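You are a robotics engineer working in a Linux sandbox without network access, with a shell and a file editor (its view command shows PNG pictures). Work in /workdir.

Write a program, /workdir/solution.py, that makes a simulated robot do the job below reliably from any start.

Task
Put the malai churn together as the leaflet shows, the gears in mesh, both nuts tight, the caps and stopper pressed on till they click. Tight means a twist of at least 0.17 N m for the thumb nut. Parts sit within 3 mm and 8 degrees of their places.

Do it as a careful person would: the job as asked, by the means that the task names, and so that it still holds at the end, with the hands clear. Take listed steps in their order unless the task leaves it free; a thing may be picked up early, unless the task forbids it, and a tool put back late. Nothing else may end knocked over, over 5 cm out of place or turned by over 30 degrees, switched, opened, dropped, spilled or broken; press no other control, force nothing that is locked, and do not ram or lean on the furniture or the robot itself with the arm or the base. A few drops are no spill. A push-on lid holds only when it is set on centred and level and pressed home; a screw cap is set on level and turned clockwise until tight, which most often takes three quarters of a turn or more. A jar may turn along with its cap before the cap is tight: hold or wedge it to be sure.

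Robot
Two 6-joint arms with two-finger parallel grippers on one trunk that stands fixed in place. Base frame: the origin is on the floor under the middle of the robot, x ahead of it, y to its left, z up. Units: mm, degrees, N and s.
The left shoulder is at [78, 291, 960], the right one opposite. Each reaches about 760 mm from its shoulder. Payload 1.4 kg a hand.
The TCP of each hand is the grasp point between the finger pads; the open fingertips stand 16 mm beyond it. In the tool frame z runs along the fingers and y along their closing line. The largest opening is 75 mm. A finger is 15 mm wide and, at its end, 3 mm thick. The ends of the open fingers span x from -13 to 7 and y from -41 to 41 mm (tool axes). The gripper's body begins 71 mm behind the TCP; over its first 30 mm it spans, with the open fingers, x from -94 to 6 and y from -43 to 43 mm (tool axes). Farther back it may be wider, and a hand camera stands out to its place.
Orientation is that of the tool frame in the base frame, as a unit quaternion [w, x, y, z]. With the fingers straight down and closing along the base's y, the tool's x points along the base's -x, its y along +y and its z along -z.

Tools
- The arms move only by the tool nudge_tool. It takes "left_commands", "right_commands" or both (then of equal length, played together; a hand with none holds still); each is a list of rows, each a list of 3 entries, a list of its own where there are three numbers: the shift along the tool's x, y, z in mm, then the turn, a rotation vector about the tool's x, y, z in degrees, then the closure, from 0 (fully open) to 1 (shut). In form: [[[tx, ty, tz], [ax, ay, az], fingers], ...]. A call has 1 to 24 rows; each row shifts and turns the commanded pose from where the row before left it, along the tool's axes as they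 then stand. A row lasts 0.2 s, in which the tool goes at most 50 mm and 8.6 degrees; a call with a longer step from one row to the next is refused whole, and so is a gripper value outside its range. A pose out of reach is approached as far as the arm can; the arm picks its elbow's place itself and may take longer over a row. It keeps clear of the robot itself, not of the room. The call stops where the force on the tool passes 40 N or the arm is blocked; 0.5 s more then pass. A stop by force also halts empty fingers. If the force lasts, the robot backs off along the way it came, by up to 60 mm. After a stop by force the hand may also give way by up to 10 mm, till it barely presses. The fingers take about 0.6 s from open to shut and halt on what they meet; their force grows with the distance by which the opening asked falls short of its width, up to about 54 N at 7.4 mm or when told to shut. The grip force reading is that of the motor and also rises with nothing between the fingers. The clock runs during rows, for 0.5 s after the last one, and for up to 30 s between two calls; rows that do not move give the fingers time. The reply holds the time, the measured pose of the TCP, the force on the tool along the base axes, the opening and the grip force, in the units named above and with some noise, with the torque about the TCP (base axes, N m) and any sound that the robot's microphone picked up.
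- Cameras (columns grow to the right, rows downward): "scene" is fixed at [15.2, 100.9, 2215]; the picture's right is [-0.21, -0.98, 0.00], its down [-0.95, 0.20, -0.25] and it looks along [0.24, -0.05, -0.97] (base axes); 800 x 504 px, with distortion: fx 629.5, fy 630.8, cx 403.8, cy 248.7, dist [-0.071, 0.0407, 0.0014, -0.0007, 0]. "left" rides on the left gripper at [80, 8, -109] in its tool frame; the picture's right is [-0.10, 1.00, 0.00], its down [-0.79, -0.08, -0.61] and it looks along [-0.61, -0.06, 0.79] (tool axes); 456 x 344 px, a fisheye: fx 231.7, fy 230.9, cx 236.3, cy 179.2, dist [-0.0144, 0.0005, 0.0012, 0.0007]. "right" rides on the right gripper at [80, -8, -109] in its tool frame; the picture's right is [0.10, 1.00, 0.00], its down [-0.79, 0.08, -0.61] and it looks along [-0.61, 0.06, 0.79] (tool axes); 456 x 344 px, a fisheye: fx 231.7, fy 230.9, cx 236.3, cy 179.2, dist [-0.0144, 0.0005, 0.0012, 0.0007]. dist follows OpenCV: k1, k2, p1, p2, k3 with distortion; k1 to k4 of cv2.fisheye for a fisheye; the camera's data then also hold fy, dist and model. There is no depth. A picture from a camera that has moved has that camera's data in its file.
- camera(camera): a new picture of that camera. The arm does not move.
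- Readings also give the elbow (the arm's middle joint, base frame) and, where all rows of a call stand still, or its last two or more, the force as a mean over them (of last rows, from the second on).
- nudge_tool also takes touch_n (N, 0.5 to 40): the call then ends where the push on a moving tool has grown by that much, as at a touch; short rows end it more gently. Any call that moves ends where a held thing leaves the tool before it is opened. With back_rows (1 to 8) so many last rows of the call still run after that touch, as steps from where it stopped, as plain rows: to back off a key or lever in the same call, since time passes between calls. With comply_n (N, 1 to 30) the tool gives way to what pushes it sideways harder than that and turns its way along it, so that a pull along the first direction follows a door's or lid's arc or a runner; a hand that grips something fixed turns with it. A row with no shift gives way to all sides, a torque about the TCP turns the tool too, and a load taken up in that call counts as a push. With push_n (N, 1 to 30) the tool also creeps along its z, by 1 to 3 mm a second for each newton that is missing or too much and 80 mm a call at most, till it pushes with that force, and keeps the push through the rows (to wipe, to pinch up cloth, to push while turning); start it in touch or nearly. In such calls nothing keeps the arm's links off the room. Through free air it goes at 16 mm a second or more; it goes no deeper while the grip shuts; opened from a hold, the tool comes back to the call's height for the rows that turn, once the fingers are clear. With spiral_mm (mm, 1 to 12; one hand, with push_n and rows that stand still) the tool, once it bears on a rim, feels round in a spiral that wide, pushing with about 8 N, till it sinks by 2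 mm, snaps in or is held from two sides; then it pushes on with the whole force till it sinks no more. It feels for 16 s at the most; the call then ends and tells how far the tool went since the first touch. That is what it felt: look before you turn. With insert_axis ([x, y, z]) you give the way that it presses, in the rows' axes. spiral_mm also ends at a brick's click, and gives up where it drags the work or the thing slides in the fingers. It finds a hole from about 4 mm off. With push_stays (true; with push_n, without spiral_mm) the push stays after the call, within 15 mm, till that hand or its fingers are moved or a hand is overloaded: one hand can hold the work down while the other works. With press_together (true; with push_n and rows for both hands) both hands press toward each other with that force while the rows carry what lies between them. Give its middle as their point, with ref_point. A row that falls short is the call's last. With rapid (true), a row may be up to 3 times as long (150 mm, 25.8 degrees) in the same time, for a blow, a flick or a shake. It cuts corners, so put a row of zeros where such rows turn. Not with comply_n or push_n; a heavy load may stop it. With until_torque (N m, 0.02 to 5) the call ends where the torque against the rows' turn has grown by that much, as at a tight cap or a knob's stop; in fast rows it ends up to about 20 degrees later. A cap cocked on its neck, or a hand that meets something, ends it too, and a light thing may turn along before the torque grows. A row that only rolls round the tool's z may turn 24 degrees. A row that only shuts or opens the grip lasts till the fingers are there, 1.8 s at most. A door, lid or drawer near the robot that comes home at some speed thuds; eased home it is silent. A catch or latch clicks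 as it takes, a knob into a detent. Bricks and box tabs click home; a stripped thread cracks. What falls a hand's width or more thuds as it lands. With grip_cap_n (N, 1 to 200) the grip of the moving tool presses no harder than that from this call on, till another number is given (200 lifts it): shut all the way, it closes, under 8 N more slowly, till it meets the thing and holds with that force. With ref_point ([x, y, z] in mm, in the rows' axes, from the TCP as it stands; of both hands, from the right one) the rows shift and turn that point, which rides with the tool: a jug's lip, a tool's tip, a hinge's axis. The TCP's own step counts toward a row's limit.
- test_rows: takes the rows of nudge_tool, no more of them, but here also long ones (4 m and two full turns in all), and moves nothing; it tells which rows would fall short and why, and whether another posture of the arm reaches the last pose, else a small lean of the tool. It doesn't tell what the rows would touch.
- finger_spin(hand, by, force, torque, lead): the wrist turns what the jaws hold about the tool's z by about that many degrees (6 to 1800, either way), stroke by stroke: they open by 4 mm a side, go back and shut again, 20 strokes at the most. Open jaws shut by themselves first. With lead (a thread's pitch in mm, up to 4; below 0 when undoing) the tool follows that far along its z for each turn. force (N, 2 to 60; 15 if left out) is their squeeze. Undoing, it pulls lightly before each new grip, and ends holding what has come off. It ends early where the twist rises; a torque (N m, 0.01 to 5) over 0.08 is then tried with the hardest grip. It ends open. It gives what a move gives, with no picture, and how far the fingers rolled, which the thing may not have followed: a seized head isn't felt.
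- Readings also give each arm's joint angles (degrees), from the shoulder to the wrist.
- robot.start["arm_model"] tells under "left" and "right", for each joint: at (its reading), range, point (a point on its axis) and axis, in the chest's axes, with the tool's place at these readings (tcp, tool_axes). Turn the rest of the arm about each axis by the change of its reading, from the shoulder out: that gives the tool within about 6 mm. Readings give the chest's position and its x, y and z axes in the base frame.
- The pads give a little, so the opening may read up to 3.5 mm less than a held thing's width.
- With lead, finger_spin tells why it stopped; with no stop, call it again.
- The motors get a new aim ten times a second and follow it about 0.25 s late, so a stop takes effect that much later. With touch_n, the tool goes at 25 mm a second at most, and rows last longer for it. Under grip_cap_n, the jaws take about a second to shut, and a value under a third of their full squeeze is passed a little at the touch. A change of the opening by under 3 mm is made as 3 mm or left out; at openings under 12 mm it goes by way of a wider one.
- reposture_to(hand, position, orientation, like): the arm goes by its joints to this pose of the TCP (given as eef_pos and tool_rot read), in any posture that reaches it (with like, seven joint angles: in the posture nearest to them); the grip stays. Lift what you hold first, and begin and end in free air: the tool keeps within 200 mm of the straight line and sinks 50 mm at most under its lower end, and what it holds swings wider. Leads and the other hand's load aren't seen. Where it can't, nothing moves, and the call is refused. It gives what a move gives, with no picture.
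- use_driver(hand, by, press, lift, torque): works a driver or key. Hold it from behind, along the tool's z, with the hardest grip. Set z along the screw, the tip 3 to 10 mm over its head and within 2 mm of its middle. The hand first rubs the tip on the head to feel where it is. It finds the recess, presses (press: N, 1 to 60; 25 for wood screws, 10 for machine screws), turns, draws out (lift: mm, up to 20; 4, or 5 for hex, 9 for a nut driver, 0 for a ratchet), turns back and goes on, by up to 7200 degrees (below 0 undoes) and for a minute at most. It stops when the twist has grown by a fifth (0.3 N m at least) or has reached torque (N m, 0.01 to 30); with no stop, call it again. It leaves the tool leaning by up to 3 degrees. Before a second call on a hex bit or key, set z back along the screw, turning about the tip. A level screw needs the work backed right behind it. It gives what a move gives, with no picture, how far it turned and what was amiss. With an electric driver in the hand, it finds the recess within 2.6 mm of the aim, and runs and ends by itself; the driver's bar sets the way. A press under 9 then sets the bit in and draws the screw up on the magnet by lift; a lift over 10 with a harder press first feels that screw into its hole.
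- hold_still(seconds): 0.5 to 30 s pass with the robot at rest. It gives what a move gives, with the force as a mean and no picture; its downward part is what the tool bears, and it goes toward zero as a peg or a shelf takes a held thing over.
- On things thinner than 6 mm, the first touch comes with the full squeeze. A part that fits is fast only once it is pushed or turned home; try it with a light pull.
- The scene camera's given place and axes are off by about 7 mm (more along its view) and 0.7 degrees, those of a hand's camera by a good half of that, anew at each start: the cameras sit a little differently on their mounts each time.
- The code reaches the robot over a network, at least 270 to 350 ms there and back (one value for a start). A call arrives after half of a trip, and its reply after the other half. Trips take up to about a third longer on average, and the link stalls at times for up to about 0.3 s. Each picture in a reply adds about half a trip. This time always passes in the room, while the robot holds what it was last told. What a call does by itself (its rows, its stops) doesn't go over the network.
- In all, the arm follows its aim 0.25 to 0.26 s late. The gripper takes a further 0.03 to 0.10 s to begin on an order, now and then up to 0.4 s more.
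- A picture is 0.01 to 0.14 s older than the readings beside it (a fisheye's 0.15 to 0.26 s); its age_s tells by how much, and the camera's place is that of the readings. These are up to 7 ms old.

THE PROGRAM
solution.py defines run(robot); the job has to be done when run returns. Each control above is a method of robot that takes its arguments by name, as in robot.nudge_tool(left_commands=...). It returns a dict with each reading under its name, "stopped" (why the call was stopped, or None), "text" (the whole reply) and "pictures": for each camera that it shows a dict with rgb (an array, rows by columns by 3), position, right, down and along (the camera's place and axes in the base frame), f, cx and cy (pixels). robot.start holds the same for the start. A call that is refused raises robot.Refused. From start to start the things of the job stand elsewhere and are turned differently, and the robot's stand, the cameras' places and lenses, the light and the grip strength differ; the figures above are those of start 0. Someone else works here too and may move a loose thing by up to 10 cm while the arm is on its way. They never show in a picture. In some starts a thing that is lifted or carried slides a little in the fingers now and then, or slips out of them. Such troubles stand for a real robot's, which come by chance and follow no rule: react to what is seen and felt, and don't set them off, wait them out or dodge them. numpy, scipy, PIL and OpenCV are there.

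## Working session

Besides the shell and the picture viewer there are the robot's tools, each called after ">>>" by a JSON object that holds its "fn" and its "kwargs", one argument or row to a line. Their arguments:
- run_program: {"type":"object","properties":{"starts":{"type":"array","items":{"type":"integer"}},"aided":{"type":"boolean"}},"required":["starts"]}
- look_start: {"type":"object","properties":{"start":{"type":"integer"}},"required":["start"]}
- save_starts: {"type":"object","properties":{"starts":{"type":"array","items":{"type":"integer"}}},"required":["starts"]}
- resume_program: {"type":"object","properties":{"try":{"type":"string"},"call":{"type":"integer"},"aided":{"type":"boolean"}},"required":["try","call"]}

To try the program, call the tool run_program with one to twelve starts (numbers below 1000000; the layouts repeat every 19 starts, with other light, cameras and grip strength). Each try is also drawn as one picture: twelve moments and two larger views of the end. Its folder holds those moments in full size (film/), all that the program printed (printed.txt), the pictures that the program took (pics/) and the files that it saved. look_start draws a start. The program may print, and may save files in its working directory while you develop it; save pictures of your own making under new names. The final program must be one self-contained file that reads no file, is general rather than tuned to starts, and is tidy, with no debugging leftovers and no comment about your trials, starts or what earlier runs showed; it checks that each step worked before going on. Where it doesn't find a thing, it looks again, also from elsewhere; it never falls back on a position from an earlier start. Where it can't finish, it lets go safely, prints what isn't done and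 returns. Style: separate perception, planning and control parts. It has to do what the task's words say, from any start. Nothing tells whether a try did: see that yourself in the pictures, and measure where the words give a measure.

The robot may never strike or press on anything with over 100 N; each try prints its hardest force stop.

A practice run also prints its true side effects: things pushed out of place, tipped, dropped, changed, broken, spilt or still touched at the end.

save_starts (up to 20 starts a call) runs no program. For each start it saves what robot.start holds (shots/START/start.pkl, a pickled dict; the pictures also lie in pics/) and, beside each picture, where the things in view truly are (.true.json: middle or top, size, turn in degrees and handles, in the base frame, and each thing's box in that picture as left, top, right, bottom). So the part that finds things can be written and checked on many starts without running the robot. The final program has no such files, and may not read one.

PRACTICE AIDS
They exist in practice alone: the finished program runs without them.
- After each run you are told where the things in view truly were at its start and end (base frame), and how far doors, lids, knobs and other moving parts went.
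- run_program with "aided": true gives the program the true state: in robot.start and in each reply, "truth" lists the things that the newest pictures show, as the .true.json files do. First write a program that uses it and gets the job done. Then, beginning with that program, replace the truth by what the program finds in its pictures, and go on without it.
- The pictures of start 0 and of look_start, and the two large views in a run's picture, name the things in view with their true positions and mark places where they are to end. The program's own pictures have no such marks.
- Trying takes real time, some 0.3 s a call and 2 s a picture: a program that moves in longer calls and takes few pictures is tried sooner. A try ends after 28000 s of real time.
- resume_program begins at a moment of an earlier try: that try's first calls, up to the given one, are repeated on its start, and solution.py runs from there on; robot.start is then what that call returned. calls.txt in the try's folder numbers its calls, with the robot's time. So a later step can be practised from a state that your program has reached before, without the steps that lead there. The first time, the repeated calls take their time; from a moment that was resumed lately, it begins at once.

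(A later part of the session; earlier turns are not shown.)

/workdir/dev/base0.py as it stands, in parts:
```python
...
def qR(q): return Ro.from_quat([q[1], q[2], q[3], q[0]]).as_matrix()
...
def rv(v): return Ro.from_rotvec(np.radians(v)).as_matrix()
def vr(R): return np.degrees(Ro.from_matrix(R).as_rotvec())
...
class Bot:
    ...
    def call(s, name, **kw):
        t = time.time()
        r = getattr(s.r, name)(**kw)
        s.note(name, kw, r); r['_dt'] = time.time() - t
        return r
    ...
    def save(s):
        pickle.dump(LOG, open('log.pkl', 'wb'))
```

View /workdir/tmp/a.png

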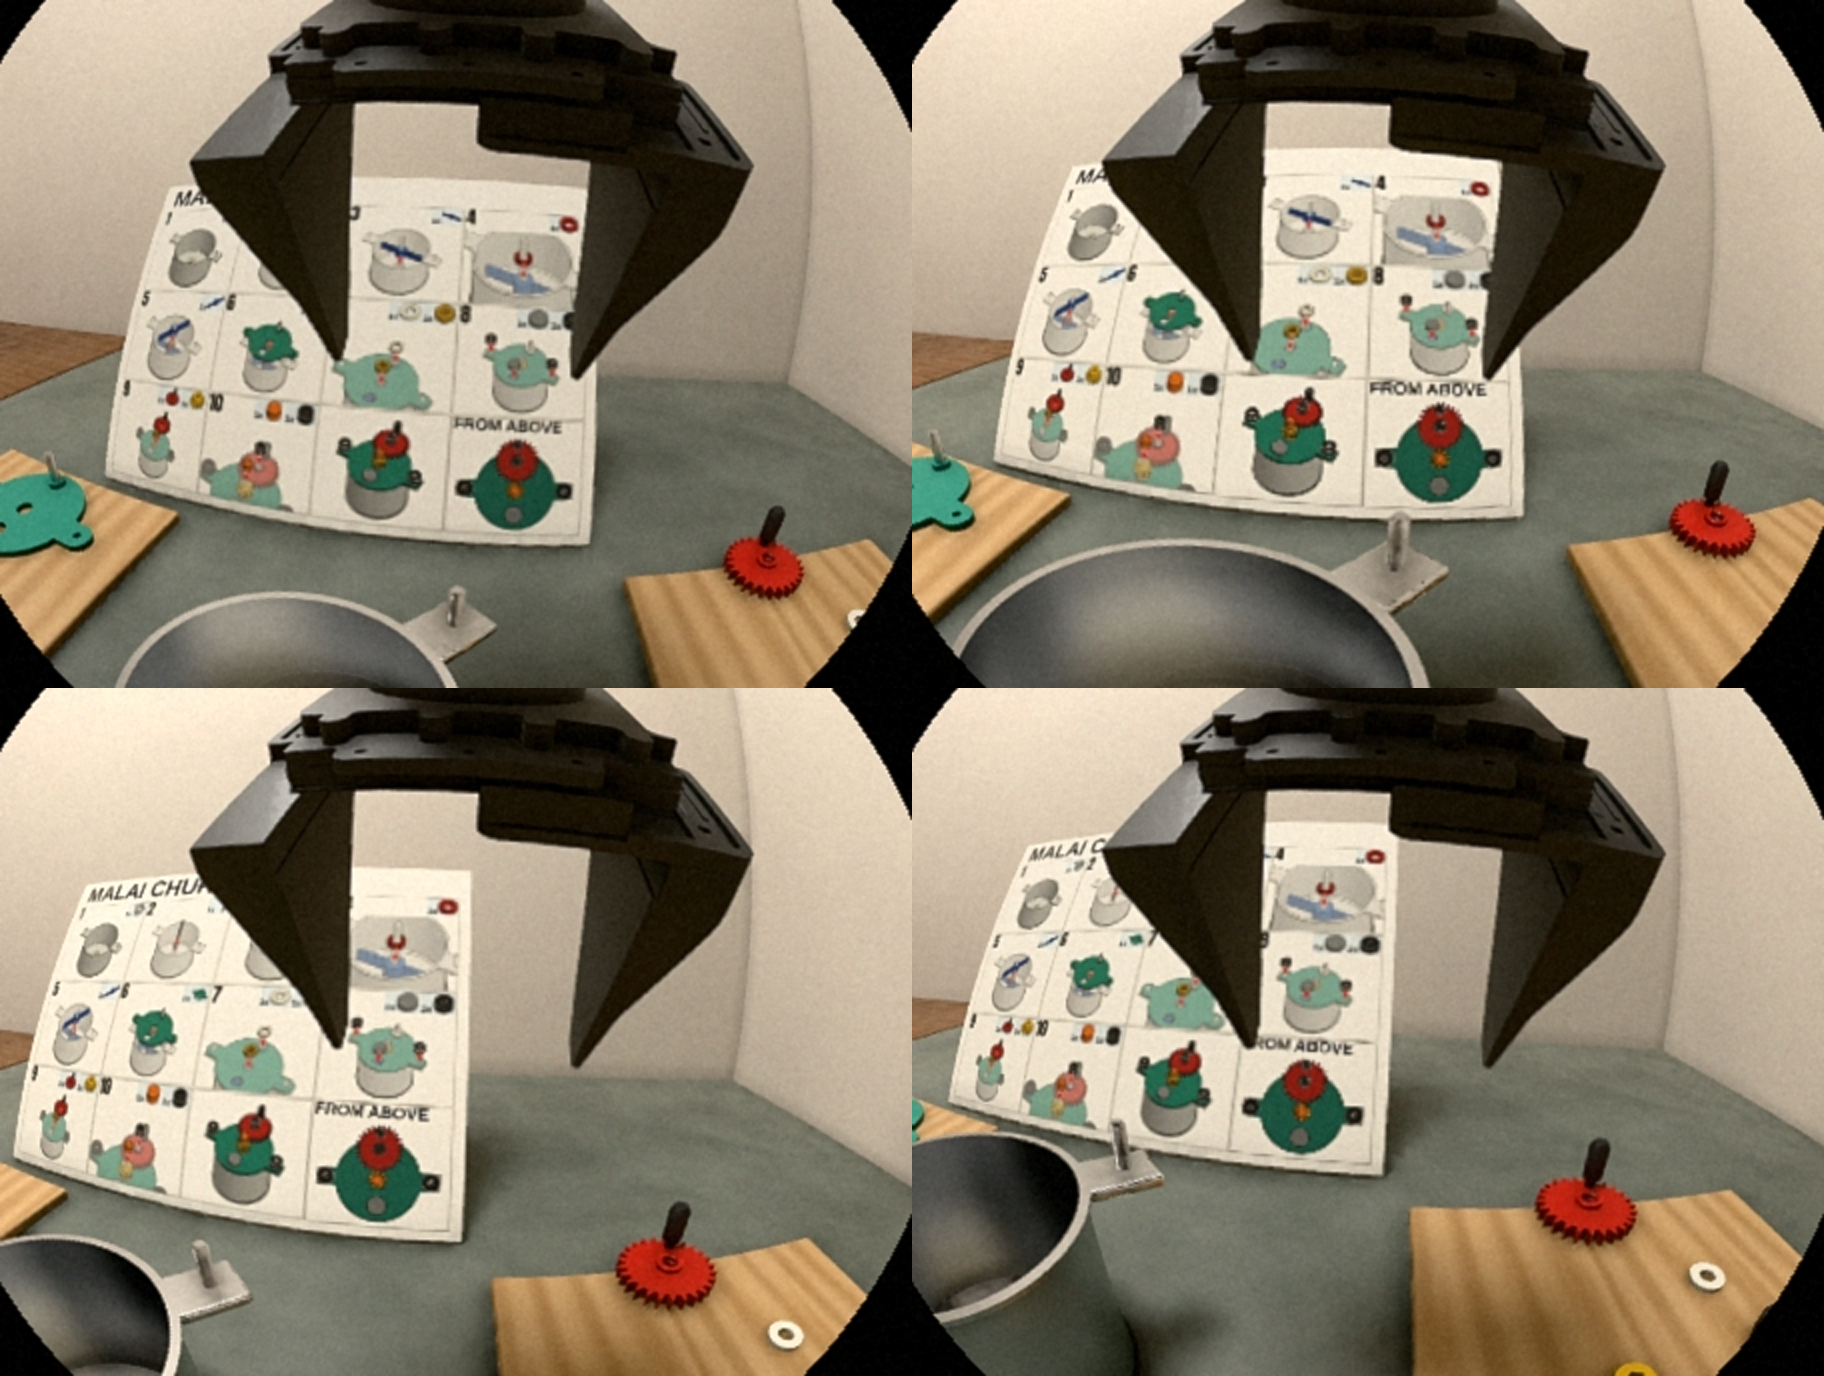

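View /workdir/tmp/b.png

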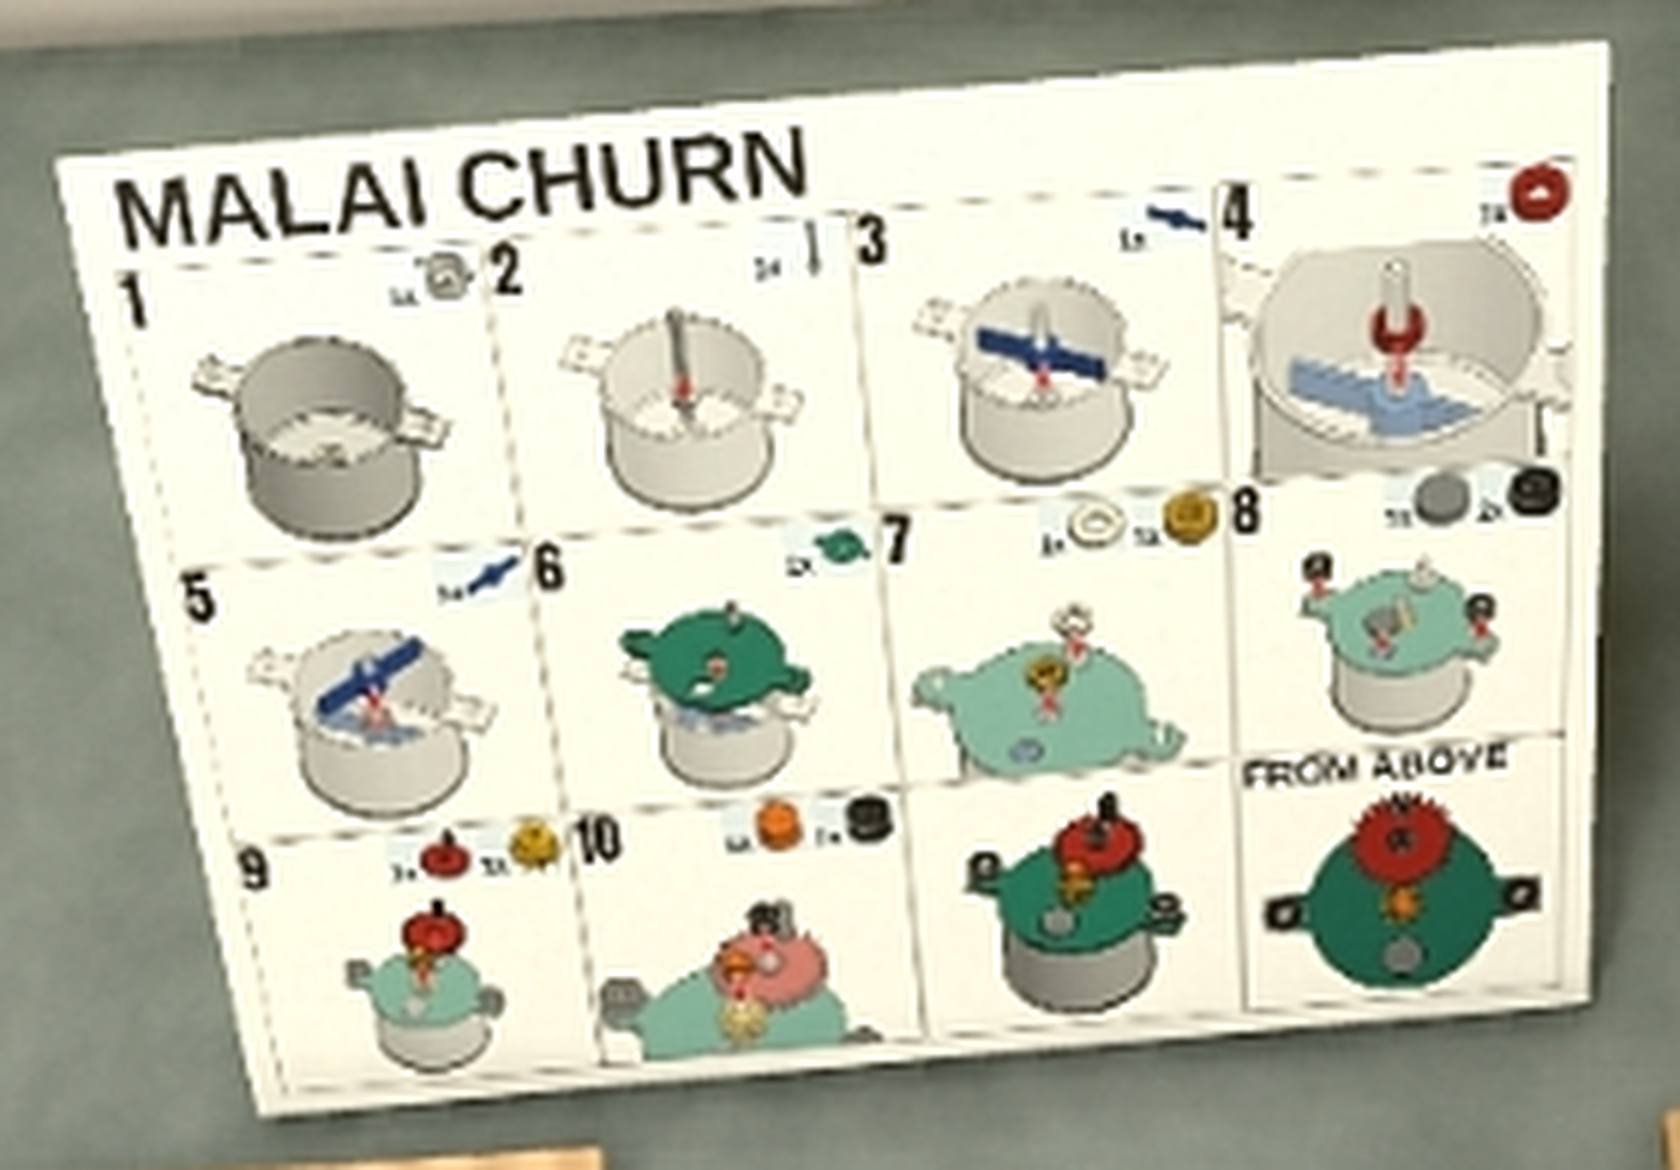

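```bash
cd /workdir && cat > dev/p2.py <<'EOF'
def fk(m, q):
    R = np.eye(3); t = np.zeros(3); ax = []; pt = []
    for i in (0, 1, 3, 4, 5, 6):
        a = np.array(m['axis'][i]); a /= np.linalg.norm(a); p = np.array(m['point'][i])
        ax.append(R @ a); pt.append(R @ p + t)
        Ri = rv(a * (q[len(ax) - 1] - m['at'][i]))
        t = t + R @ (p - Ri @ p); R = R @ Ri
    T = Ro.from_matrix(np.array(m['tool_axes']).T).as_matrix()
    return R @ np.array(m['tcp']) + t + [0, 0, 960], R @ T

def run(robot):
    b = Bot(robot)
    rng = np.random.default_rng(1)
    t0 = time.time(); print('t0', t0)
    M = robot.start['arm_model']
    H = ('left', 'right')
    q = {h: np.array(M[h]['at'])[[0, 1, 3, 4, 5, 6]] for h in H}
    cmd = {h: fk(M[h], q[h]) for h in H}
    def goq(qq, n, still=3):
        rows = {h: [] for h in H}
        for h in H:
            for i in range(1, n + 1):
                p, R = fk(M[h], q[h] + (qq[h] - q[h]) * i / n)
                p0, R0 = cmd[h]
                rows[h].append([(R0.T @ (p - p0)).tolist(), vr(R0.T @ R).tolist(), 0])
                cmd[h] = p, R
            rows[h] += [[[0, 0, 0], [0, 0, 0], 0]] * still
            q[h] = qq[h].copy()
        r = b.call('nudge_tool', left_commands=rows['left'], right_commands=rows['right'])
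        r['qcmd'] = {h: q[h].copy() for h in H}; r['cmd'] = dict(cmd)
        if r['stopped']: print(r['stopped'])
    try:
        for base in ([0, 10, 90, 72, 90, 0], [10, 40, 55, 70, 80, 30], [-10, 0, 100, 50, 110, -40]):
            base = np.array(base, float)
            goq({h: base for h in H}, 16)
            for k in range(25):
                s = rng.choice([0.3, 1, 3])
                goq({h: np.clip(q[h] + rng.normal(0, s, 6), base - 5, base + 5) for h in H}, 3, still=int(rng.choice([0, 3])))
                if k % 5 == 0:
                    r = b.call('hold_still', seconds=2)
    finally:
        print('t1', time.time(), time.time() - t0)
        b.save()
EOF
cat dev/base0.py dev/p2.py > solution.py
```

```text
(no output)
```

>>> {"fn": "run_program", "kwargs": {
  "starts": [4,12,16,23]
}}

```text
start 4: the program ran to its end; ended at 192 s after 93 calls; force stops 0; side effects: none; picture: runs/004_start4/film.png
truly, at the start (base frame, mm): churn pot middle [396.0, 43.0, 792.0], turned -43.0 degrees; churn spindle middle [337.0, 266.0, 810.0], turned -90.0 degrees; churn paddle middle [262.0, 431.0, 751.0], turned 116.0 degrees; churn paddle middle [347.0, 431.0, 759.0], turned 88.0 degrees; paddle spacer middle [422.0, 455.0, 754.0], turned 98.0 degrees; churn lid middle [494.0, 337.0, 769.0], turned -90.0 degrees; brass bush middle [405.0, -334.0, 757.0], turned 164.0 degrees; small gear middle [410.0, -198.0, 759.0], turned 94.0 degrees; thrust ring middle [474.0, -279.0, 752.0], turned 29.0 degrees; crank gear middle [549.0, -227.0, 771.0], turned -113.0 degrees; axle cap middle [263.0, -317.0, 747.0], turned -82.0 degrees; spindle cap middle [382.0, -257.0, 757.0], turned -89.0 degrees; filler stopper middle [322.0, -334.0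, 758.0], turned -152.0 degrees; thumb nut middle [313.0, -215.0, 757.0], turned 119.0 degrees; thumb nut middle [419.0, -291.0, 757.0], turned -160.0 degrees; gear board middle [422.0, -244.0, 745.0], turned -89.0 degrees
truly, at the end (base frame, mm): churn pot middle [396.0, 43.0, 792.0], turned -43.0 degrees; churn spindle middle [337.0, 266.0, 810.0], turned -90.0 degrees; churn paddle middle [262.0, 431.0, 751.0], turned 116.0 degrees; churn paddle middle [347.0, 431.0, 759.0], turned 88.0 degrees; paddle spacer middle [422.0, 455.0, 754.0], turned 98.0 degrees; churn lid middle [494.0, 337.0, 769.0], turned -90.0 degrees; brass bush middle [405.0, -334.0, 757.0], turned 164.0 degrees; small gear middle [410.0, -198.0, 759.0], turned 94.0 degrees; thrust ring middle [474.0, -279.0, 752.0], turned 29.0 degrees; crank gear middle [549.0, -227.0, 771.0], turned -113.0 degrees; axle cap middle [263.0, -317.0, 747.0], turned -82.0 degrees; spindle cap middle [382.0, -257.0, 757.0], turned -89.0 degrees; filler stopper middle [322.0, -334.0, 758.0], turned -152.0 degrees; thumb nut middle [313.0, -215.0, 757.0], turned 119.0 degrees; thumb nut middle [419.0, -291.0, 757.0], turned -160.0 degrees; paddle board middle [426.0, 337.0, 754.0], turned -90.0 degrees
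t0 1798672000.4109828
t1 1798672098.08044 97.66945743560791

start 12: the program ran to its end; ended at 191 s after 93 calls; force stops 0; side effects: none; picture: runs/004_start12/film.png
truly, at the start (base frame, mm): churn pot middle [363.0, 14.0, 792.0], turned -145.0 degrees; churn spindle middle [249.0, 200.0, 810.0], turned -92.0 degrees; churn paddle middle [211.0, 266.0, 759.0], turned -144.0 degrees; churn paddle middle [302.0, 308.0, 759.0], turned -92.0 degrees; paddle spacer middle [269.0, 415.0, 744.0], turned 89.0 degrees; churn lid middle [493.0, 318.0, 767.0], turned -134.0 degrees; brass bush middle [397.0, -363.0, 757.0], turned -119.0 degrees; small gear middle [455.0, -311.0, 759.0], turned 29.0 degrees; thrust ring middle [213.0, -369.0, 742.0], turned -158.0 degrees; crank gear middle [490.0, -229.0, 771.0], turned 30.0 degrees; axle cap middle [399.0, -307.0, 757.0], turned 101.0 degrees; spindle cap middle [235.0, -281.0, 757.0], turned 116.0 degrees; filler stopper middle [344.0, -286.0, 758.0], turned 66.0 degrees; thumb nut middle [278.0, -312.0, 757.0], turned 175.0 degrees; thumb nut middle [493.0, -369.0, 757.0], turned -46.0 degrees; gear board middle [366.0, -303.0, 745.0], turned -91.0 degrees
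truly, at the end (base frame, mm): churn pot middle [363.0, 14.0, 792.0], turned -145.0 degrees; churn spindle middle [249.0, 200.0, 810.0], turned -92.0 degrees; churn paddle middle [211.0, 266.0, 759.0], turned -144.0 degrees; churn paddle middle [302.0, 308.0, 759.0], turned -92.0 degrees; paddle spacer middle [269.0, 415.0, 744.0], turned 89.0 degrees; churn lid middle [493.0, 318.0, 767.0], turned -134.0 degrees; brass bush middle [397.0, -363.0, 757.0], turned -119.0 degrees; small gear middle [455.0, -311.0, 759.0], turned 29.0 degrees; thrust ring middle [213.0, -369.0, 742.0], turned -158.0 degrees; crank gear middle [490.0, -229.0, 771.0], turned 30.0 degrees; axle cap middle [399.0, -307.0, 757.0], turned 101.0 degrees; spindle cap middle [235.0, -281.0, 757.0], turned 116.0 degrees; filler stopper middle [344.0, -286.0, 758.0], turned 66.0 degrees; thumb nut middle [278.0, -312.0, 757.0], turned 175.0 degrees; thumb nut middle [493.0, -369.0, 757.0], turned -46.0 degrees; gear board middle [366.0, -303.0, 745.0], turned -91.0 degrees
t0 1798672000.8275275
t1 1798672099.486551 98.65902376174927

start 16: the program ran to its end; ended at 194 s after 93 calls; force stops 0; side effects: none; picture: runs/004_start16/film.png
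truly, at the start (base frame, mm): churn pot middle [474.0, 25.0, 792.0], turned 17.0 degrees; churn spindle middle [377.0, 250.0, 810.0], turned -90.0 degrees; churn paddle middle [510.0, 174.0, 756.0], turned -108.0 degrees; churn paddle middle [329.0, 307.0, 759.0], turned -18.0 degrees; paddle spacer middle [344.0, 464.0, 744.0], turned 44.0 degrees; churn lid middle [548.0, 401.0, 769.0], turned -103.0 degrees; brass bush middle [447.0, -234.0, 757.0], turned -116.0 degrees; small gear middle [600.0, -204.0, 759.0], turned 65.0 degrees; thrust ring middle [532.0, -227.0, 752.0], turned -134.0 degrees; crank gear middle [309.0, -294.0, 767.0], turned -168.0 degrees; axle cap middle [554.0, -308.0, 757.0], turned 31.0 degrees; spindle cap middle [449.0, -316.0, 757.0], turned 81.0 degrees; filler stopper middle [495.0, -286.0, 758.0], turned -137.0 degrees; thumb nut middle [401.0, -304.0, 757.0], turned 67.0 degrees; thumb nut middle [593.0, -267.0, 757.0], turned -107.0 degrees; gear board middle [469.0, -295.0, 745.0], turned -90.0 degrees
truly, at the end (base frame, mm): churn pot middle [474.0, 25.0, 792.0], turned 17.0 degrees; churn spindle middle [377.0, 250.0, 810.0], turned -90.0 degrees; churn paddle middle [510.0, 174.0, 756.0], turned -108.0 degrees; churn paddle middle [329.0, 307.0, 759.0], turned -18.0 degrees; paddle spacer middle [344.0, 464.0, 744.0], turned 44.0 degrees; churn lid middle [548.0, 401.0, 769.0], turned -103.0 degrees; brass bush middle [447.0, -234.0, 757.0], turned -116.0 degrees; small gear middle [600.0, -204.0, 759.0], turned 65.0 degrees; thrust ring middle [532.0, -227.0, 752.0], turned -134.0 degrees; crank gear middle [309.0, -294.0, 767.0], turned -168.0 degrees; axle cap middle [554.0, -308.0, 757.0], turned 31.0 degrees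; spindle cap middle [449.0, -316.0, 757.0], turned 81.0 degrees; filler stopper middle [495.0, -286.0, 758.0], turned -137.0 degrees; thumb nut middle [401.0, -304.0, 757.0], turned 67.0 degrees; thumb nut middle [593.0, -267.0, 757.0], turned -107.0 degrees; paddle board middle [467.0, 320.0, 754.0], turned -90.0 degrees
t0 1798672000.2074604
t1 1798672098.1475625 97.9401023387909

start 23: the program ran to its end; ended at 197 s after 93 calls; force stops 0; side effects: none; picture: runs/004_start23/film.png
truly, at the start (base frame, mm): churn pot middle [396.0, 43.0, 792.0], turned -43.0 degrees; churn spindle middle [337.0, 266.0, 810.0], turned -90.0 degrees; churn paddle middle [262.0, 431.0, 751.0], turned 116.0 degrees; churn paddle middle [347.0, 431.0, 759.0], turned 88.0 degrees; paddle spacer middle [422.0, 455.0, 754.0], turned 98.0 degrees; churn lid middle [494.0, 337.0, 769.0], turned -90.0 degrees; brass bush middle [405.0, -334.0, 757.0], turned 164.0 degrees; small gear middle [410.0, -198.0, 759.0], turned 94.0 degrees; thrust ring middle [474.0, -279.0, 752.0], turned 29.0 degrees; crank gear middle [549.0, -227.0, 771.0], turned -113.0 degrees; axle cap middle [263.0, -317.0, 747.0], turned -82.0 degrees; spindle cap middle [382.0, -257.0, 757.0], turned -89.0 degrees; filler stopper middle [322.0, -334.0, 758.0], turned -152.0 degrees; thumb nut middle [313.0, -215.0, 757.0], turned 119.0 degrees; thumb nut middle [419.0, -291.0, 757.0], turned -160.0 degrees; paddle board middle [426.0, 337.0, 754.0], turned -90.0 degrees
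truly, at the end (base frame, mm): churn pot middle [396.0, 43.0, 792.0], turned -43.0 degrees; churn spindle middle [337.0, 266.0, 810.0], turned -90.0 degrees; churn paddle middle [262.0, 431.0, 751.0], turned 116.0 degrees; churn paddle middle [347.0, 431.0, 759.0], turned 88.0 degrees; paddle spacer middle [422.0, 455.0, 754.0], turned 98.0 degrees; churn lid middle [494.0, 337.0, 769.0], turned -90.0 degrees; brass bush middle [405.0, -334.0, 757.0], turned 164.0 degrees; small gear middle [410.0, -198.0, 759.0], turned 94.0 degrees; thrust ring middle [474.0, -279.0, 752.0], turned 29.0 degrees; crank gear middle [549.0, -227.0, 771.0], turned -113.0 degrees; axle cap middle [263.0, -317.0, 747.0], turned -82.0 degrees; spindle cap middle [382.0, -257.0, 757.0], turned -89.0 degrees; filler stopper middle [322.0, -334.0, 758.0], turned -152.0 degrees; thumb nut middle [313.0, -215.0, 757.0], turned 119.0 degrees; thumb nut middle [419.0, -291.0, 757.0], turned -160.0 degrees; paddle board middle [426.0, 337.0, 754.0], turned -90.0 degrees
t0 1798672000.615468
t1 1798672102.047525 101.43205738067627
```

```bash
cd /workdir; ls runs
```

```text
002_start12
003_start4
004_start12
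004_start16
004_start23
004_start4
```

```bash
cd /workdir && cat > dev/a2.py <<'EOF'
import pickle, numpy as np, sys
sys.path.insert(0,'dev')
from base0 import *
exec(open('dev/p2.py').read())
np.set_printoptions(precision=2, suppress=True, linewidth=160)
J=[0,1,3,4,5,6]
for s in (4,12):
    L=pickle.load(open(f'runs/004_start{s}/log.pkl','rb'))
    M=L[0][2]['arm_model']
    for h in ('left','right'):
        E=[]
        for n,kw,r in L:
            q=np.array(r[h+'_joint angles'])[J]
            p,R=fk(M[h],q)
            E.append(np.r_[p-r[h+'_eef_pos'],vr(R@qR(r[h+'_tool_rot']).T)])
        E=np.array(E); print(s,h,'fk err mean',E.mean(0),'sd',E.std(0))
L=pickle.load(open(f'runs/004_start4/log.pkl','rb'))
h='left'
qp=None
for n,kw,r in L[1:34]:
    q=np.array(r[h+'_joint angles'])[J]
    if 'qcmd' in r: qc=r['qcmd'][h]
    print(n[:4],len(kw.get('left_commands',[])),'dq',(q-qp if qp is not None else q),'err',qc-q, r[h+'_ft_force'])
    qp=q
EOF
python3 dev/a2.py
```

```text
4 left fk err mean [-0.01  0.08  0.06  0.01 -0.01 -0.  ] sd [0.19 0.21 0.26 0.04 0.07 0.06]
4 right fk err mean [ 0.01 -0.06  0.05 -0.02  0.   -0.01] sd [0.21 0.21 0.27 0.04 0.06 0.06]
12 left fk err mean [ 0.01  0.03  0.03 -0.01 -0.01 -0.01] sd [0.22 0.25 0.24 0.05 0.07 0.06]
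12 right fk err mean [-0.07  0.   -0.05 -0.    0.02  0.01] sd [0.2  0.23 0.29 0.05 0.07 0.06]
nudg 19 dq [-0.3  9.1 91.3 73.  89.6 -0.6] err [ 0.3  0.9 -1.3 -1.   0.4  0.6] [-5.2, 1.1, -1.4]
nudg 6 dq [ 0.7  0.3 -1.4  0.1  0.1  0. ] err [ 0.42  0.93 -1.2  -0.19  0.75  0.06] [-6.7, 2.3, -4.6]
hold 0 dq [ 0.1  0.  -0.1  0.   0.   0. ] err [ 0.32  0.93 -1.1  -0.19  0.75  0.06] [-5.1, 1.7, -3.1]
nudg 6 dq [-0.2  0.8 -0.1  0.  -0.2 -0.1] err [ 0.04  0.73 -0.96 -0.49  0.16 -0.09] [-6.0, -0.4, -3.3]
nudg 6 dq [-0.1  0.   0.   0.   0.   0. ] err [ 0.01  0.79 -0.9   0.15 -0.17 -0.21] [-5.0, 0.0, -2.9]
nudg 6 dq [-0.6  0.   0.  -0.1  0.   0.1] err [-0.61  0.11 -0.97 -0.7  -0.27 -0.21] [-3.8, -1.1, -2.6]
nudg 6 dq [-0.6  0.1 -0.9  0.1  0.  -0.6] err [-0.52  0.89 -1.14  0.12 -0.29 -0.86] [-6.6, -1.7, -3.9]
nudg 3 dq [ 0.   0.5 -1.4  0.   0.2 -0.3] err [-0.28  1.15 -1.39  0.37  0.74 -0.86] [-6.9, -0.7, -4.2]
hold 0 dq [-0.1  0.1 -0.1  0.   0.   0. ] err [-0.18  1.05 -1.29  0.37  0.74 -0.86] [-6.4, -0.5, -3.3]
nudg 6 dq [-0.2  0.8 -0.1 -0.2 -0.2  0. ] err [-0.43  1.02 -1.   -1.06 -0.26  0.03] [-5.4, 0.1, -2.9]
nudg 3 dq [-0.1  0.   0.  -2.   0.   0. ] err [-0.42  0.77  0.06 -1.31 -0.4   0.06] [-1.8, -1.7, 0.1]
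nudg 3 dq [ 0.   0.   0.  -0.2  0.   0. ] err [-0.31  0.5  -0.4  -0.58 -0.43 -0.15] [-1.5, -0.6, -0.7]
nudg 6 dq [-0.7  0.1  0.1 -1.  -1.5  0.1] err [-0.64  1.07  1.03 -1.11 -1.4   0.37] [0.8, -1.2, 2.7]
nudg 6 dq [ 0.6 -0.1  1.1 -0.6 -1.8 -0.1] err [ 0.36 -0.05  0.76 -1.04 -1.2  -0.49] [1.9, 0.0, 1.1]
hold 0 dq [0. 0. 0. 0. 0. 0.] err [ 0.36 -0.05  0.76 -1.04 -1.2  -0.49] [2.8, 1.6, 2.1]
nudg 6 dq [ 1.4 -0.1  0.   0.   0.  -2.8] err [ 0.49 -1.21  0.08  0.24 -0.35 -0.7 ] [3.0, 0.0, -0.7]
nudg 6 dq [ 0.2 -0.6  0.1  0.   0.  -0.1] err [ 0.34 -1.25 -0.02  0.51 -0.42 -0.6 ] [4.0, 1.5, 0.7]
nudg 6 dq [ 0.   0.1 -0.1  0.2 -0.1  1.3] err [ 0.12 -1.03 -0.01  0.83 -1.1   0.59] [1.5, 0.9, -0.6]
nudg 3 dq [ 4.4  0.6 -2.5 -0.1 -0.1 -1.2] err [ 0.5   1.02 -0.9  -1.41 -0.74 -0.7 ] [-6.7, 1.3, -3.9]
nudg 3 dq [ 0.   0.2 -0.1 -0.7  0.3  0.3] err [ 0.5   0.98 -0.25 -1.5   0.79  1.02] [-4.0, 1.9, -1.9]
hold 0 dq [ 0.   0.   0.  -0.2  0.   0. ] err [ 0.5   0.98 -0.25 -1.3   0.79  1.02] [-3.7, 1.1, -0.8]
nudg 6 dq [ 0.   0.4  0.   0.  -0.1  0.1] err [ 0.2   1.09 -0.8  -1.3   0.33  0.79] [-5.8, 0.6, -2.3]
nudg 6 dq [-0.3  0.  -0.1  0.  -0.2  1.3] err [-0.47  0.68 -0.7  -1.3  -1.    1.04] [-6.4, -0.5, -2.5]
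nudg 6 dq [ 0.  -0.1  0.  -0.1 -0.1  0.3] err [-0.21 -0.64  0.07 -1.2  -0.9   0.84] [-1.1, -0.6, -2.0]
nudg 3 dq [-0.3  0.   0.  -0.3  0.   0. ] err [-0.26 -0.31 -0.27 -0.9  -0.65  0.09] [1.2, -0.9, 0.4]
nudg 6 dq [ 0.3 -0.6  0.   0.   0.   0. ] err [ 0.06 -1.47 -0.7  -0.86 -0.9   0.12] [1.7, 0.1, -2.4]
hold 0 dq [0. 0. 0. 0. 0. 0.] err [ 0.06 -1.47 -0.7  -0.86 -0.9   0.12] [2.0, 0.6, -2.2]
nudg 3 dq [-1.6 -2.4  1.  -0.1  0.   0.9] err [-0.44 -1.26  0.88 -0.8  -0.9   1.1 ] [5.8, -1.8, 4.1]
nudg 3 dq [-2.  -3.   0.1  0.   0.8  0.7] err [-0.46 -1.2   0.11 -0.8   1.3   0.83] [3.5, 0.1, 1.7]
nudg 3 dq [-0.6 -0.1  0.   0.   0.1  0.1] err [-0.45 -1.1  -0.37 -0.8   1.34  0.44] [1.3, -0.3, -1.7]
nudg 3 dq [-0.2  0.   0.   0.   0.3  0. ] err [-0.5  -1.1  -0.41 -0.8   1.03 -0.06] [0.3, -0.2, -1.5]
nudg 19 dq [  9.7  33.1 -31.7   1.9  -5.9  29.8] err [ 0.5  0.8 -0.1  0.3 -1.2  0.8] [-6.9, 0.7, -2.7]
nudg 6 dq [-1.8  0.  -1.1  2.6  1.1  0.1] err [-0.46  0.24 -0.56  0.52  1.11  0.75] [-8.0, 0.6, -4.6]
```

```bash
cd /workdir && cat > dev/a2.py <<'EOF'
import pickle, numpy as np, sys
sys.path.insert(0,'dev')
from base0 import *
np.set_printoptions(precision=2, suppress=True, linewidth=160)
J=[0,1,3,4,5,6]
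for s in (4,12,23):
    L=pickle.load(open(f'runs/004_start{s}/log.pkl','rb'))
    for h in ('left','right'):
        D=[];E=[];B=[];qp=None;b=-1
        for n,kw,r in L[1:]:
            q=np.array(r[h+'_joint angles'])[J]
            if 'qcmd' in r:
                qc=r['qcmd'][h]
                if len(kw['left_commands'])==19: b+=1
                if qp is not None and len(kw['left_commands'])!=3: D.append(q-qp);E.append(qc-q);B.append(b)
            qp=q
        D,E,B=map(np.array,(D,E,B))
        for b in range(3):
            o=''
            for j in range(6):
                P=E[(B==b)&(D[:,j]>.35),j];N=E[(B==b)&(D[:,j]<-.35),j]
                if len(P) and len(N): o+=' | d%.2f b%+.2f s%.2f'%((P.mean()-N.mean())/2,(P.mean()+N.mean())/2,np.r_[P-P.mean(),N-N.mean()].std())
                else: o+=' |'+' '*19
            print(s,h[0],b,o)
EOF
python3 dev/a2.py
```

```text
4 l 0  | d0.51 b-0.08 s0.05 | d1.15 b-0.21 s0.14 | d0.97 b-0.21 s0.02 |                    |                    | d0.80 b+0.02 s0.17
4 l 1  | d0.42 b+0.01 s0.09 | d1.22 b-0.12 s0.24 | d0.38 b-0.11 s0.34 |                    | d1.18 b-0.01 s0.13 | d0.72 b+0.14 s0.11
4 l 2  | d0.38 b+0.27 s0.17 | d1.14 b-0.21 s0.13 | d1.15 b+0.02 s0.07 | d1.18 b+0.07 s0.17 | d1.15 b+0.21 s0.24 |                   
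4 r 0  | d0.33 b+0.00 s0.10 |                    | d0.83 b+0.19 s0.26 | d1.34 b-0.21 s0.21 | d1.04 b-0.07 s0.09 | d0.70 b-0.13 s0.05
4 r 1  | d0.34 b+0.03 s0.10 | d1.50 b-0.23 s0.11 | d0.94 b-0.25 s0.22 | d0.98 b-0.22 s0.16 | d1.15 b+0.12 s0.10 | d0.69 b+0.17 s0.08
4 r 2  | d0.34 b-0.07 s0.14 | d1.00 b-0.09 s0.17 | d1.01 b-0.24 s0.21 |                    | d1.22 b+0.02 s0.09 | d0.88 b+0.02 s0.08
12 l 0  | d0.35 b+0.01 s0.10 |                    | d1.16 b-0.11 s0.15 |                    |                    | d0.67 b-0.06 s0.15
12 l 1  | d0.36 b+0.05 s0.08 | d1.71 b+0.08 s0.19 | d0.77 b-0.24 s0.44 |                    | d0.97 b+0.03 s0.13 | d0.55 b+0.07 s0.12
12 l 2  | d0.32 b+0.21 s0.21 | d1.20 b-0.15 s0.08 | d1.09 b-0.14 s0.20 | d0.98 b+0.02 s0.11 | d0.88 b+0.34 s0.09 |                   
12 r 0  | d0.42 b+0.06 s0.14 |                    | d0.99 b-0.15 s0.10 | d1.01 b-0.14 s0.16 | d0.88 b+0.09 s0.10 | d0.63 b+0.04 s0.11
12 r 1  | d0.40 b+0.01 s0.09 | d1.84 b-0.26 s0.21 | d0.48 b-0.48 s0.75 | d0.81 b+0.37 s0.14 | d0.78 b-0.12 s0.14 | d0.78 b+0.01 s0.17
12 r 2  | d0.34 b+0.03 s0.08 | d1.23 b-0.24 s0.17 | d1.19 b-0.36 s0.15 |                    | d0.97 b+0.07 s0.16 | d0.71 b+0.08 s0.11
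23 l 0  | d0.49 b+0.03 s0.11 | d1.19 b-0.36 s0.08 | d0.92 b-0.06 s0.18 |                    |                    | d0.80 b+0.10 s0.11
23 l 1  | d0.41 b+0.05 s0.12 | d1.53 b-0.00 s0.17 | d0.74 b-0.26 s0.23 |                    | d1.24 b-0.09 s0.10 | d0.74 b+0.05 s0.13
23 l 2  | d0.37 b+0.21 s0.14 | d1.03 b-0.13 s0.12 | d1.34 b-0.19 s0.04 | d1.23 b-0.08 s0.11 | d1.08 b+0.19 s0.10 |                   
23 r 0  | d0.33 b-0.00 s0.05 |                    | d0.84 b-0.06 s0.12 | d1.33 b-0.16 s0.21 | d1.13 b-0.06 s0.06 | d0.73 b-0.05 s0.10
23 r 1  | d0.28 b+0.01 s0.09 | d1.77 b-0.27 s0.21 | d0.49 b-0.38 s0.42 |                    | d1.13 b+0.04 s0.12 | d0.90 b+0.03 s0.08
23 r 2  | d0.44 b-0.02 s0.03 | d1.08 b-0.17 s0.18 | d0.99 b-0.16 s0.30 |                    | d1.12 b-0.08 s0.11 | d0.77 b+0.23 s0.39
```

View /workdir/runs/003_start4/film.png

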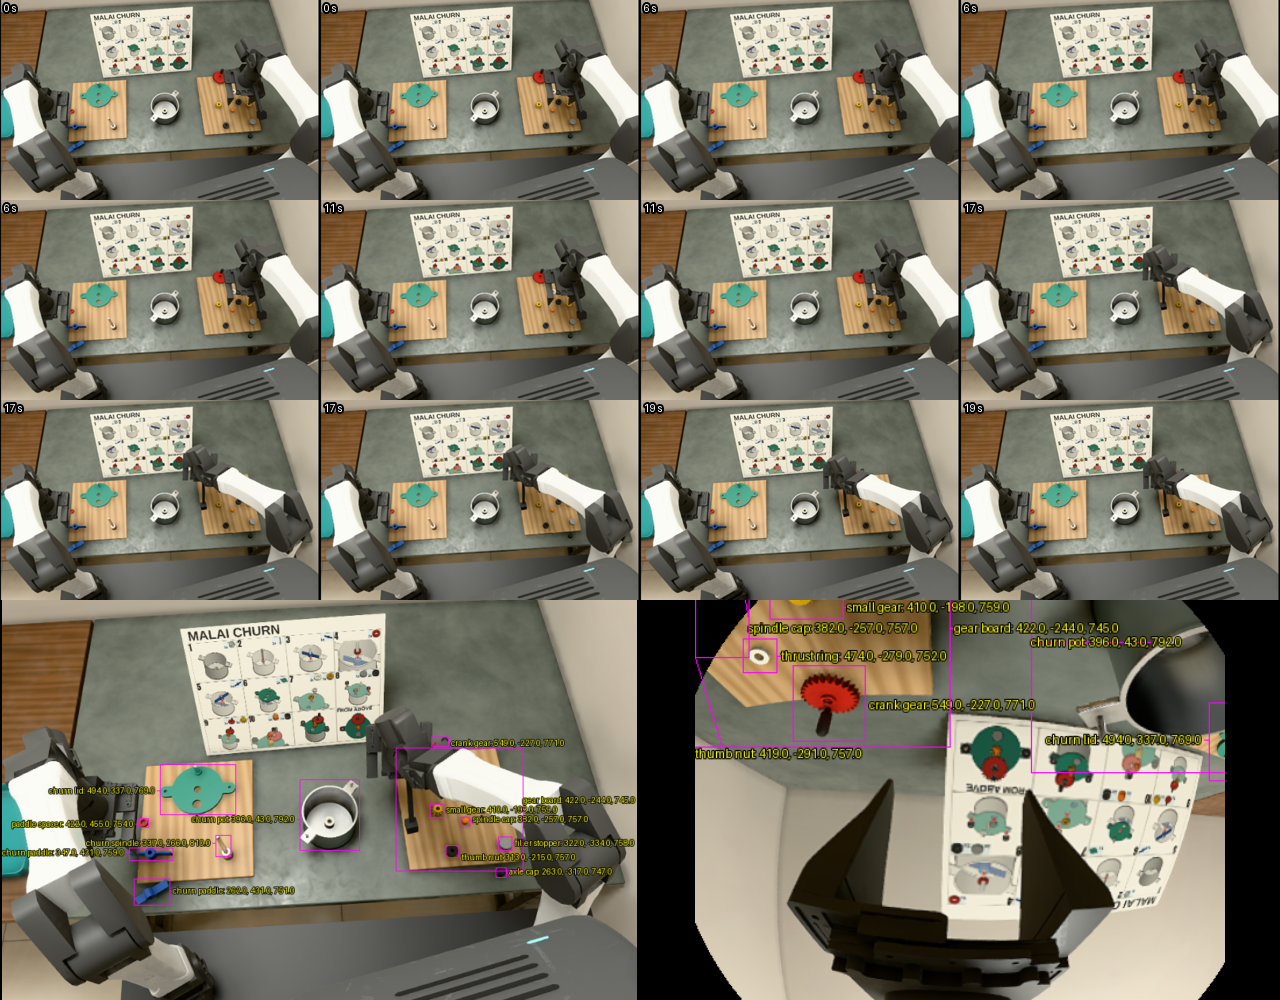

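```bash
cd /workdir && cat > dev/a2.py <<'EOF'
import pickle, numpy as np, sys
sys.path.insert(0,'dev')
from base0 import *
np.set_printoptions(precision=3, suppress=True, linewidth=160)
J=[0,1,3,4,5,6]
def jac(m,q):
    R = np.eye(3); t = np.zeros(3); ax = []; pt = []
    for i in J:
        a = np.array(m['axis'][i]); a /= np.linalg.norm(a); p = np.array(m['point'][i])
        ax.append(R @ a); pt.append(R @ p + t)
        Ri = rv(a * (q[len(ax) - 1] - m['at'][i]))
        t = t + R @ (p - Ri @ p); R = R @ Ri
    p=R @ np.array(m['tcp']) + t
    return np.array([np.r_[np.cross(a,p-c)/1000,a] for a,c in zip(ax,pt)]).T, ax, pt, p
for s in (4,12,23):
    L=pickle.load(open(f'runs/004_start{s}/log.pkl','rb'))
    M=L[0][2]['arm_model']
    for h in ('left','right'):
        T=[];E=[]
        for n,kw,r in L[1:]:
            q=np.array(r[h+'_joint angles'])[J]
            if 'qcmd' in r: qc=r['qcmd'][h]
            W=np.r_[r.get(h+'_mean force',r[h+'_ft_force']),r[h+'_wrist_torque']]
            T.append(jac(M[h],q)[0].T@W);E.append(np.radians(qc-q))
        T,E=np.array(T),np.array(E)
        o=''
        for j in range(6):
            c=np.polyfit(E[:,j],T[:,j],1); o+=' | k%.1f %+.2f sd%.2f'%(c[0],c[1],(T[:,j]-np.polyval(c,E[:,j])).std())
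        print(s,h[0],o)
for h in M:
    _,ax,pt,p=jac(M[h],[0,0,90,90,90,0]); print(np.array(ax),np.array(pt),p)
EOF
python3 dev/a2.py
```

```text
4 l  | k-39.9 +0.17 sd0.35 | k8.2 +0.32 sd0.76 | k-98.2 -0.12 sd0.89 | k8.4 +0.30 sd1.18 | k-4.4 -0.02 sd0.15 | k-6.0 -0.02 sd0.12
4 r  | k-25.7 -0.08 sd0.34 | k7.7 +0.35 sd0.62 | k-88.9 -0.16 sd0.81 | k-4.8 -0.11 sd1.04 | k-2.3 +0.03 sd0.15 | k-5.4 +0.02 sd0.11
12 l  | k-34.7 +0.14 sd0.32 | k7.5 +0.24 sd0.67 | k-94.2 -0.06 sd0.84 | k12.7 +0.21 sd1.20 | k-4.8 -0.04 sd0.13 | k-5.9 -0.01 sd0.12
12 r  | k-32.2 -0.09 sd0.35 | k5.9 +0.31 sd0.75 | k-84.1 -0.50 sd0.94 | k-8.8 -0.11 sd1.19 | k-3.2 +0.03 sd0.14 | k-5.2 +0.03 sd0.12
23 l  | k-34.1 +0.15 sd0.33 | k9.9 +0.32 sd0.74 | k-93.5 -0.07 sd0.90 | k11.4 +0.31 sd1.20 | k-5.2 -0.03 sd0.14 | k-6.3 -0.01 sd0.13
23 r  | k-30.8 -0.07 sd0.31 | k-1.2 +0.20 sd0.67 | k-84.9 -0.35 sd0.87 | k-6.1 -0.10 sd1.02 | k-2.8 +0.03 sd0.14 | k-5.0 +0.02 sd0.10
[[ 0.  0. -1.]
 [ 0.  1.  0.]
 [ 0.  1. -0.]
 [ 0.  1.  0.]
 [ 1. -0. -0.]
 [ 0.  0.  1.]] [[ 60.    300.    -40.9  ]
 [ 79.996 299.922   0.   ]
 [ 80.02  300.024 263.967]
 [325.04  299.918 323.959]
 [364.563 299.991 249.997]
 [324.997 300.026 214.728]] [280.982 300.018  83.702]
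[[ 0.  0.  1.]
 [-0.  1.  0.]
 [-0.  1. -0.]
 [-0.  1. -0.]
 [-1. -0.  0.]
 [-0.  0. -1.]] [[  60.    -300.     -40.9  ]
 [  79.99  -299.963    0.   ]
 [  80.038 -299.987  263.955]
 [ 325.02  -300.008  323.982]
 [ 364.535 -299.982  249.945]
 [ 324.987 -300.008  214.669]] [ 281.043 -300.051   83.707]
```

```bash
cd /workdir && cat >> dev/a2.py <<'EOF'
print('------')
from scipy.optimize import least_squares
data=[]
for s in (4,12,16,23):
    L=pickle.load(open(f'runs/004_start{s}/log.pkl','rb'))
    M=L[0][2]['arm_model']
    for h in ('left','right'):
        b=-1
        for n,kw,r in L[1:]:
            q=np.array(r[h+'_joint angles'])[J]
            if 'qcmd' in r:
                qc=r['qcmd'][h]
                if len(kw['left_commands'])==19: b+=1
            if h+'_mean force' in r:
                data.append((jac(M[h],q)[0],np.radians(qc-q),np.r_[r[h+'_mean force'],r[h+'_wrist_torque']],b,h))
for b in range(3):
    D=[d for d in data if d[3]==b and d[4]=='left']
    X=np.array([np.r_[d[1],1] for d in D]);Y=np.array([d[2] for d in D])
    C=np.linalg.lstsq(X,Y,rcond=None)[0]
    print(np.round(C.T,1),(Y-X@C).std(0)); print(np.round(D[0][0].T@C.T[:,:6],1))
def res(x):
    K=x[:6]; lam=np.r_[[x[6]]*3,[x[7]]*3]; w=np.r_[1,1,1,x[8],x[8],x[8]]
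    o=[]
    for Jm,e,W,_,_ in data:
        A=Jm.T*w[:,None]
        o.append((np.linalg.solve(A.T@A+np.diag(lam**2),A.T@(-K*e*w))-W)*[1,1,1,10,10,10])
    return np.ravel(o)
r=least_squares(res,[80,80,80,10,10,10,.05,.05,1]);print(r.x,r.fun.reshape(-1,6).std(0))
EOF
python3 dev/a2.py | sed -n '/------/,$p'
```

```text
------
[[   5.9 -128.4  166.6   18.2   -2.6    4.1   -0.2]
 [ 109.1    2.8    6.1   -3.4    3.5   16.5    0. ]
 [   7.2    3.7  151.    -7.6   -3.7    3.5   -0.3]
 [   0.3    0.    -0.    -0.2   -4.5    1.2    0. ]
 [  -0.1    0.2    0.1   -4.6    0.5   -0.1   -0. ]
 [  -0.1   -0.4   -0.1   -0.2   -0.9   -3.9   -0. ]] [0.955 0.316 0.609 0.024 0.024 0.024]
[[-32.4  -0.6  -1.5   1.2  -0.1  -0.9]
 [ -1.9  -4.9 -36.5  -1.9   1.5  -0.9]
 [ -3.3  28.7 -73.6  -6.9   2.   -1.9]
 [ -1.6  31.5 -38.1  -9.1   1.1  -1. ]
 [ 18.4   0.5   0.7  -0.8  -4.    3.5]
 [ -4.9  -0.5  -0.4  -0.   -0.6  -4.8]]
[[ 100.6 -186.2  260.5   91.9   35.8  -60.1   -0.1]
 [  78.8   39.7  -47.4  -22.1  -10.8   18.2   -0.2]
 [  57.2  -10.6  162.7   28.8    7.1  -33.7   -0.1]
 [  -0.4   -0.1   -0.1   -1.1   -4.5    1.    -0. ]
 [   0.5   -0.1   -0.4   -4.1    1.3   -1.3   -0. ]
 [   0.7   -0.5   -0.    -0.3   -1.2   -4.7    0. ]] [3.182 0.668 1.577 0.022 0.036 0.024]
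[[-48.4   5.4 -10.6  -1.    1.7   3.9]
 [-24.1   2.8 -70.1 -16.1  -2.3  13.3]
 [-32.2  40.  -97.1 -30.6  -8.7  20.4]
 [-21.5  45.2 -67.6 -27.3  -8.4  14.6]
 [ 13.4  -0.8  -4.6  -1.6  -5.4   1.8]
 [ -0.4  -4.5   7.    1.6   1.1  -6.8]]
[[ -34.6 -132.9  132.4  -12.6   13.1  -23.7    0.1]
 [  88.1  -16.9   13.5   15.9    5.7   11.    -0.4]
 [ -25.1   -2.2  156.4  -24.2   -0.2  -15.3    0.1]
 [   0.2   -0.2    0.2    1.2   -4.5    2.1    0. ]
 [   0.     0.     0.    -5.    -0.7    2.1    0. ]
 [  -0.    -0.2   -0.2   -0.3   -2.7   -3.7    0. ]] [0.645 0.337 0.526 0.024 0.028 0.028]
[[-34.4 -12.8  14.3  -6.8   2.6  -3.3]
 [  7.2  -8.2 -43.5   2.4   1.1   5.4]
 [ 11.9  27.1 -77.5   4.7  -2.6  10.9]
 [  5.8  28.6 -40.2  -1.2  -2.9   7.4]
 [ 12.9   5.6   4.4   1.5  -5.3   2.4]
 [ -2.1   2.3  -6.1   1.4  -0.6  -4.5]]
[ 41.317  35.192 134.617   4.227  40.196  43.094  -0.164   1.661  -0.615] [2.917 0.809 1.898 0.332 0.873 0.405]
```

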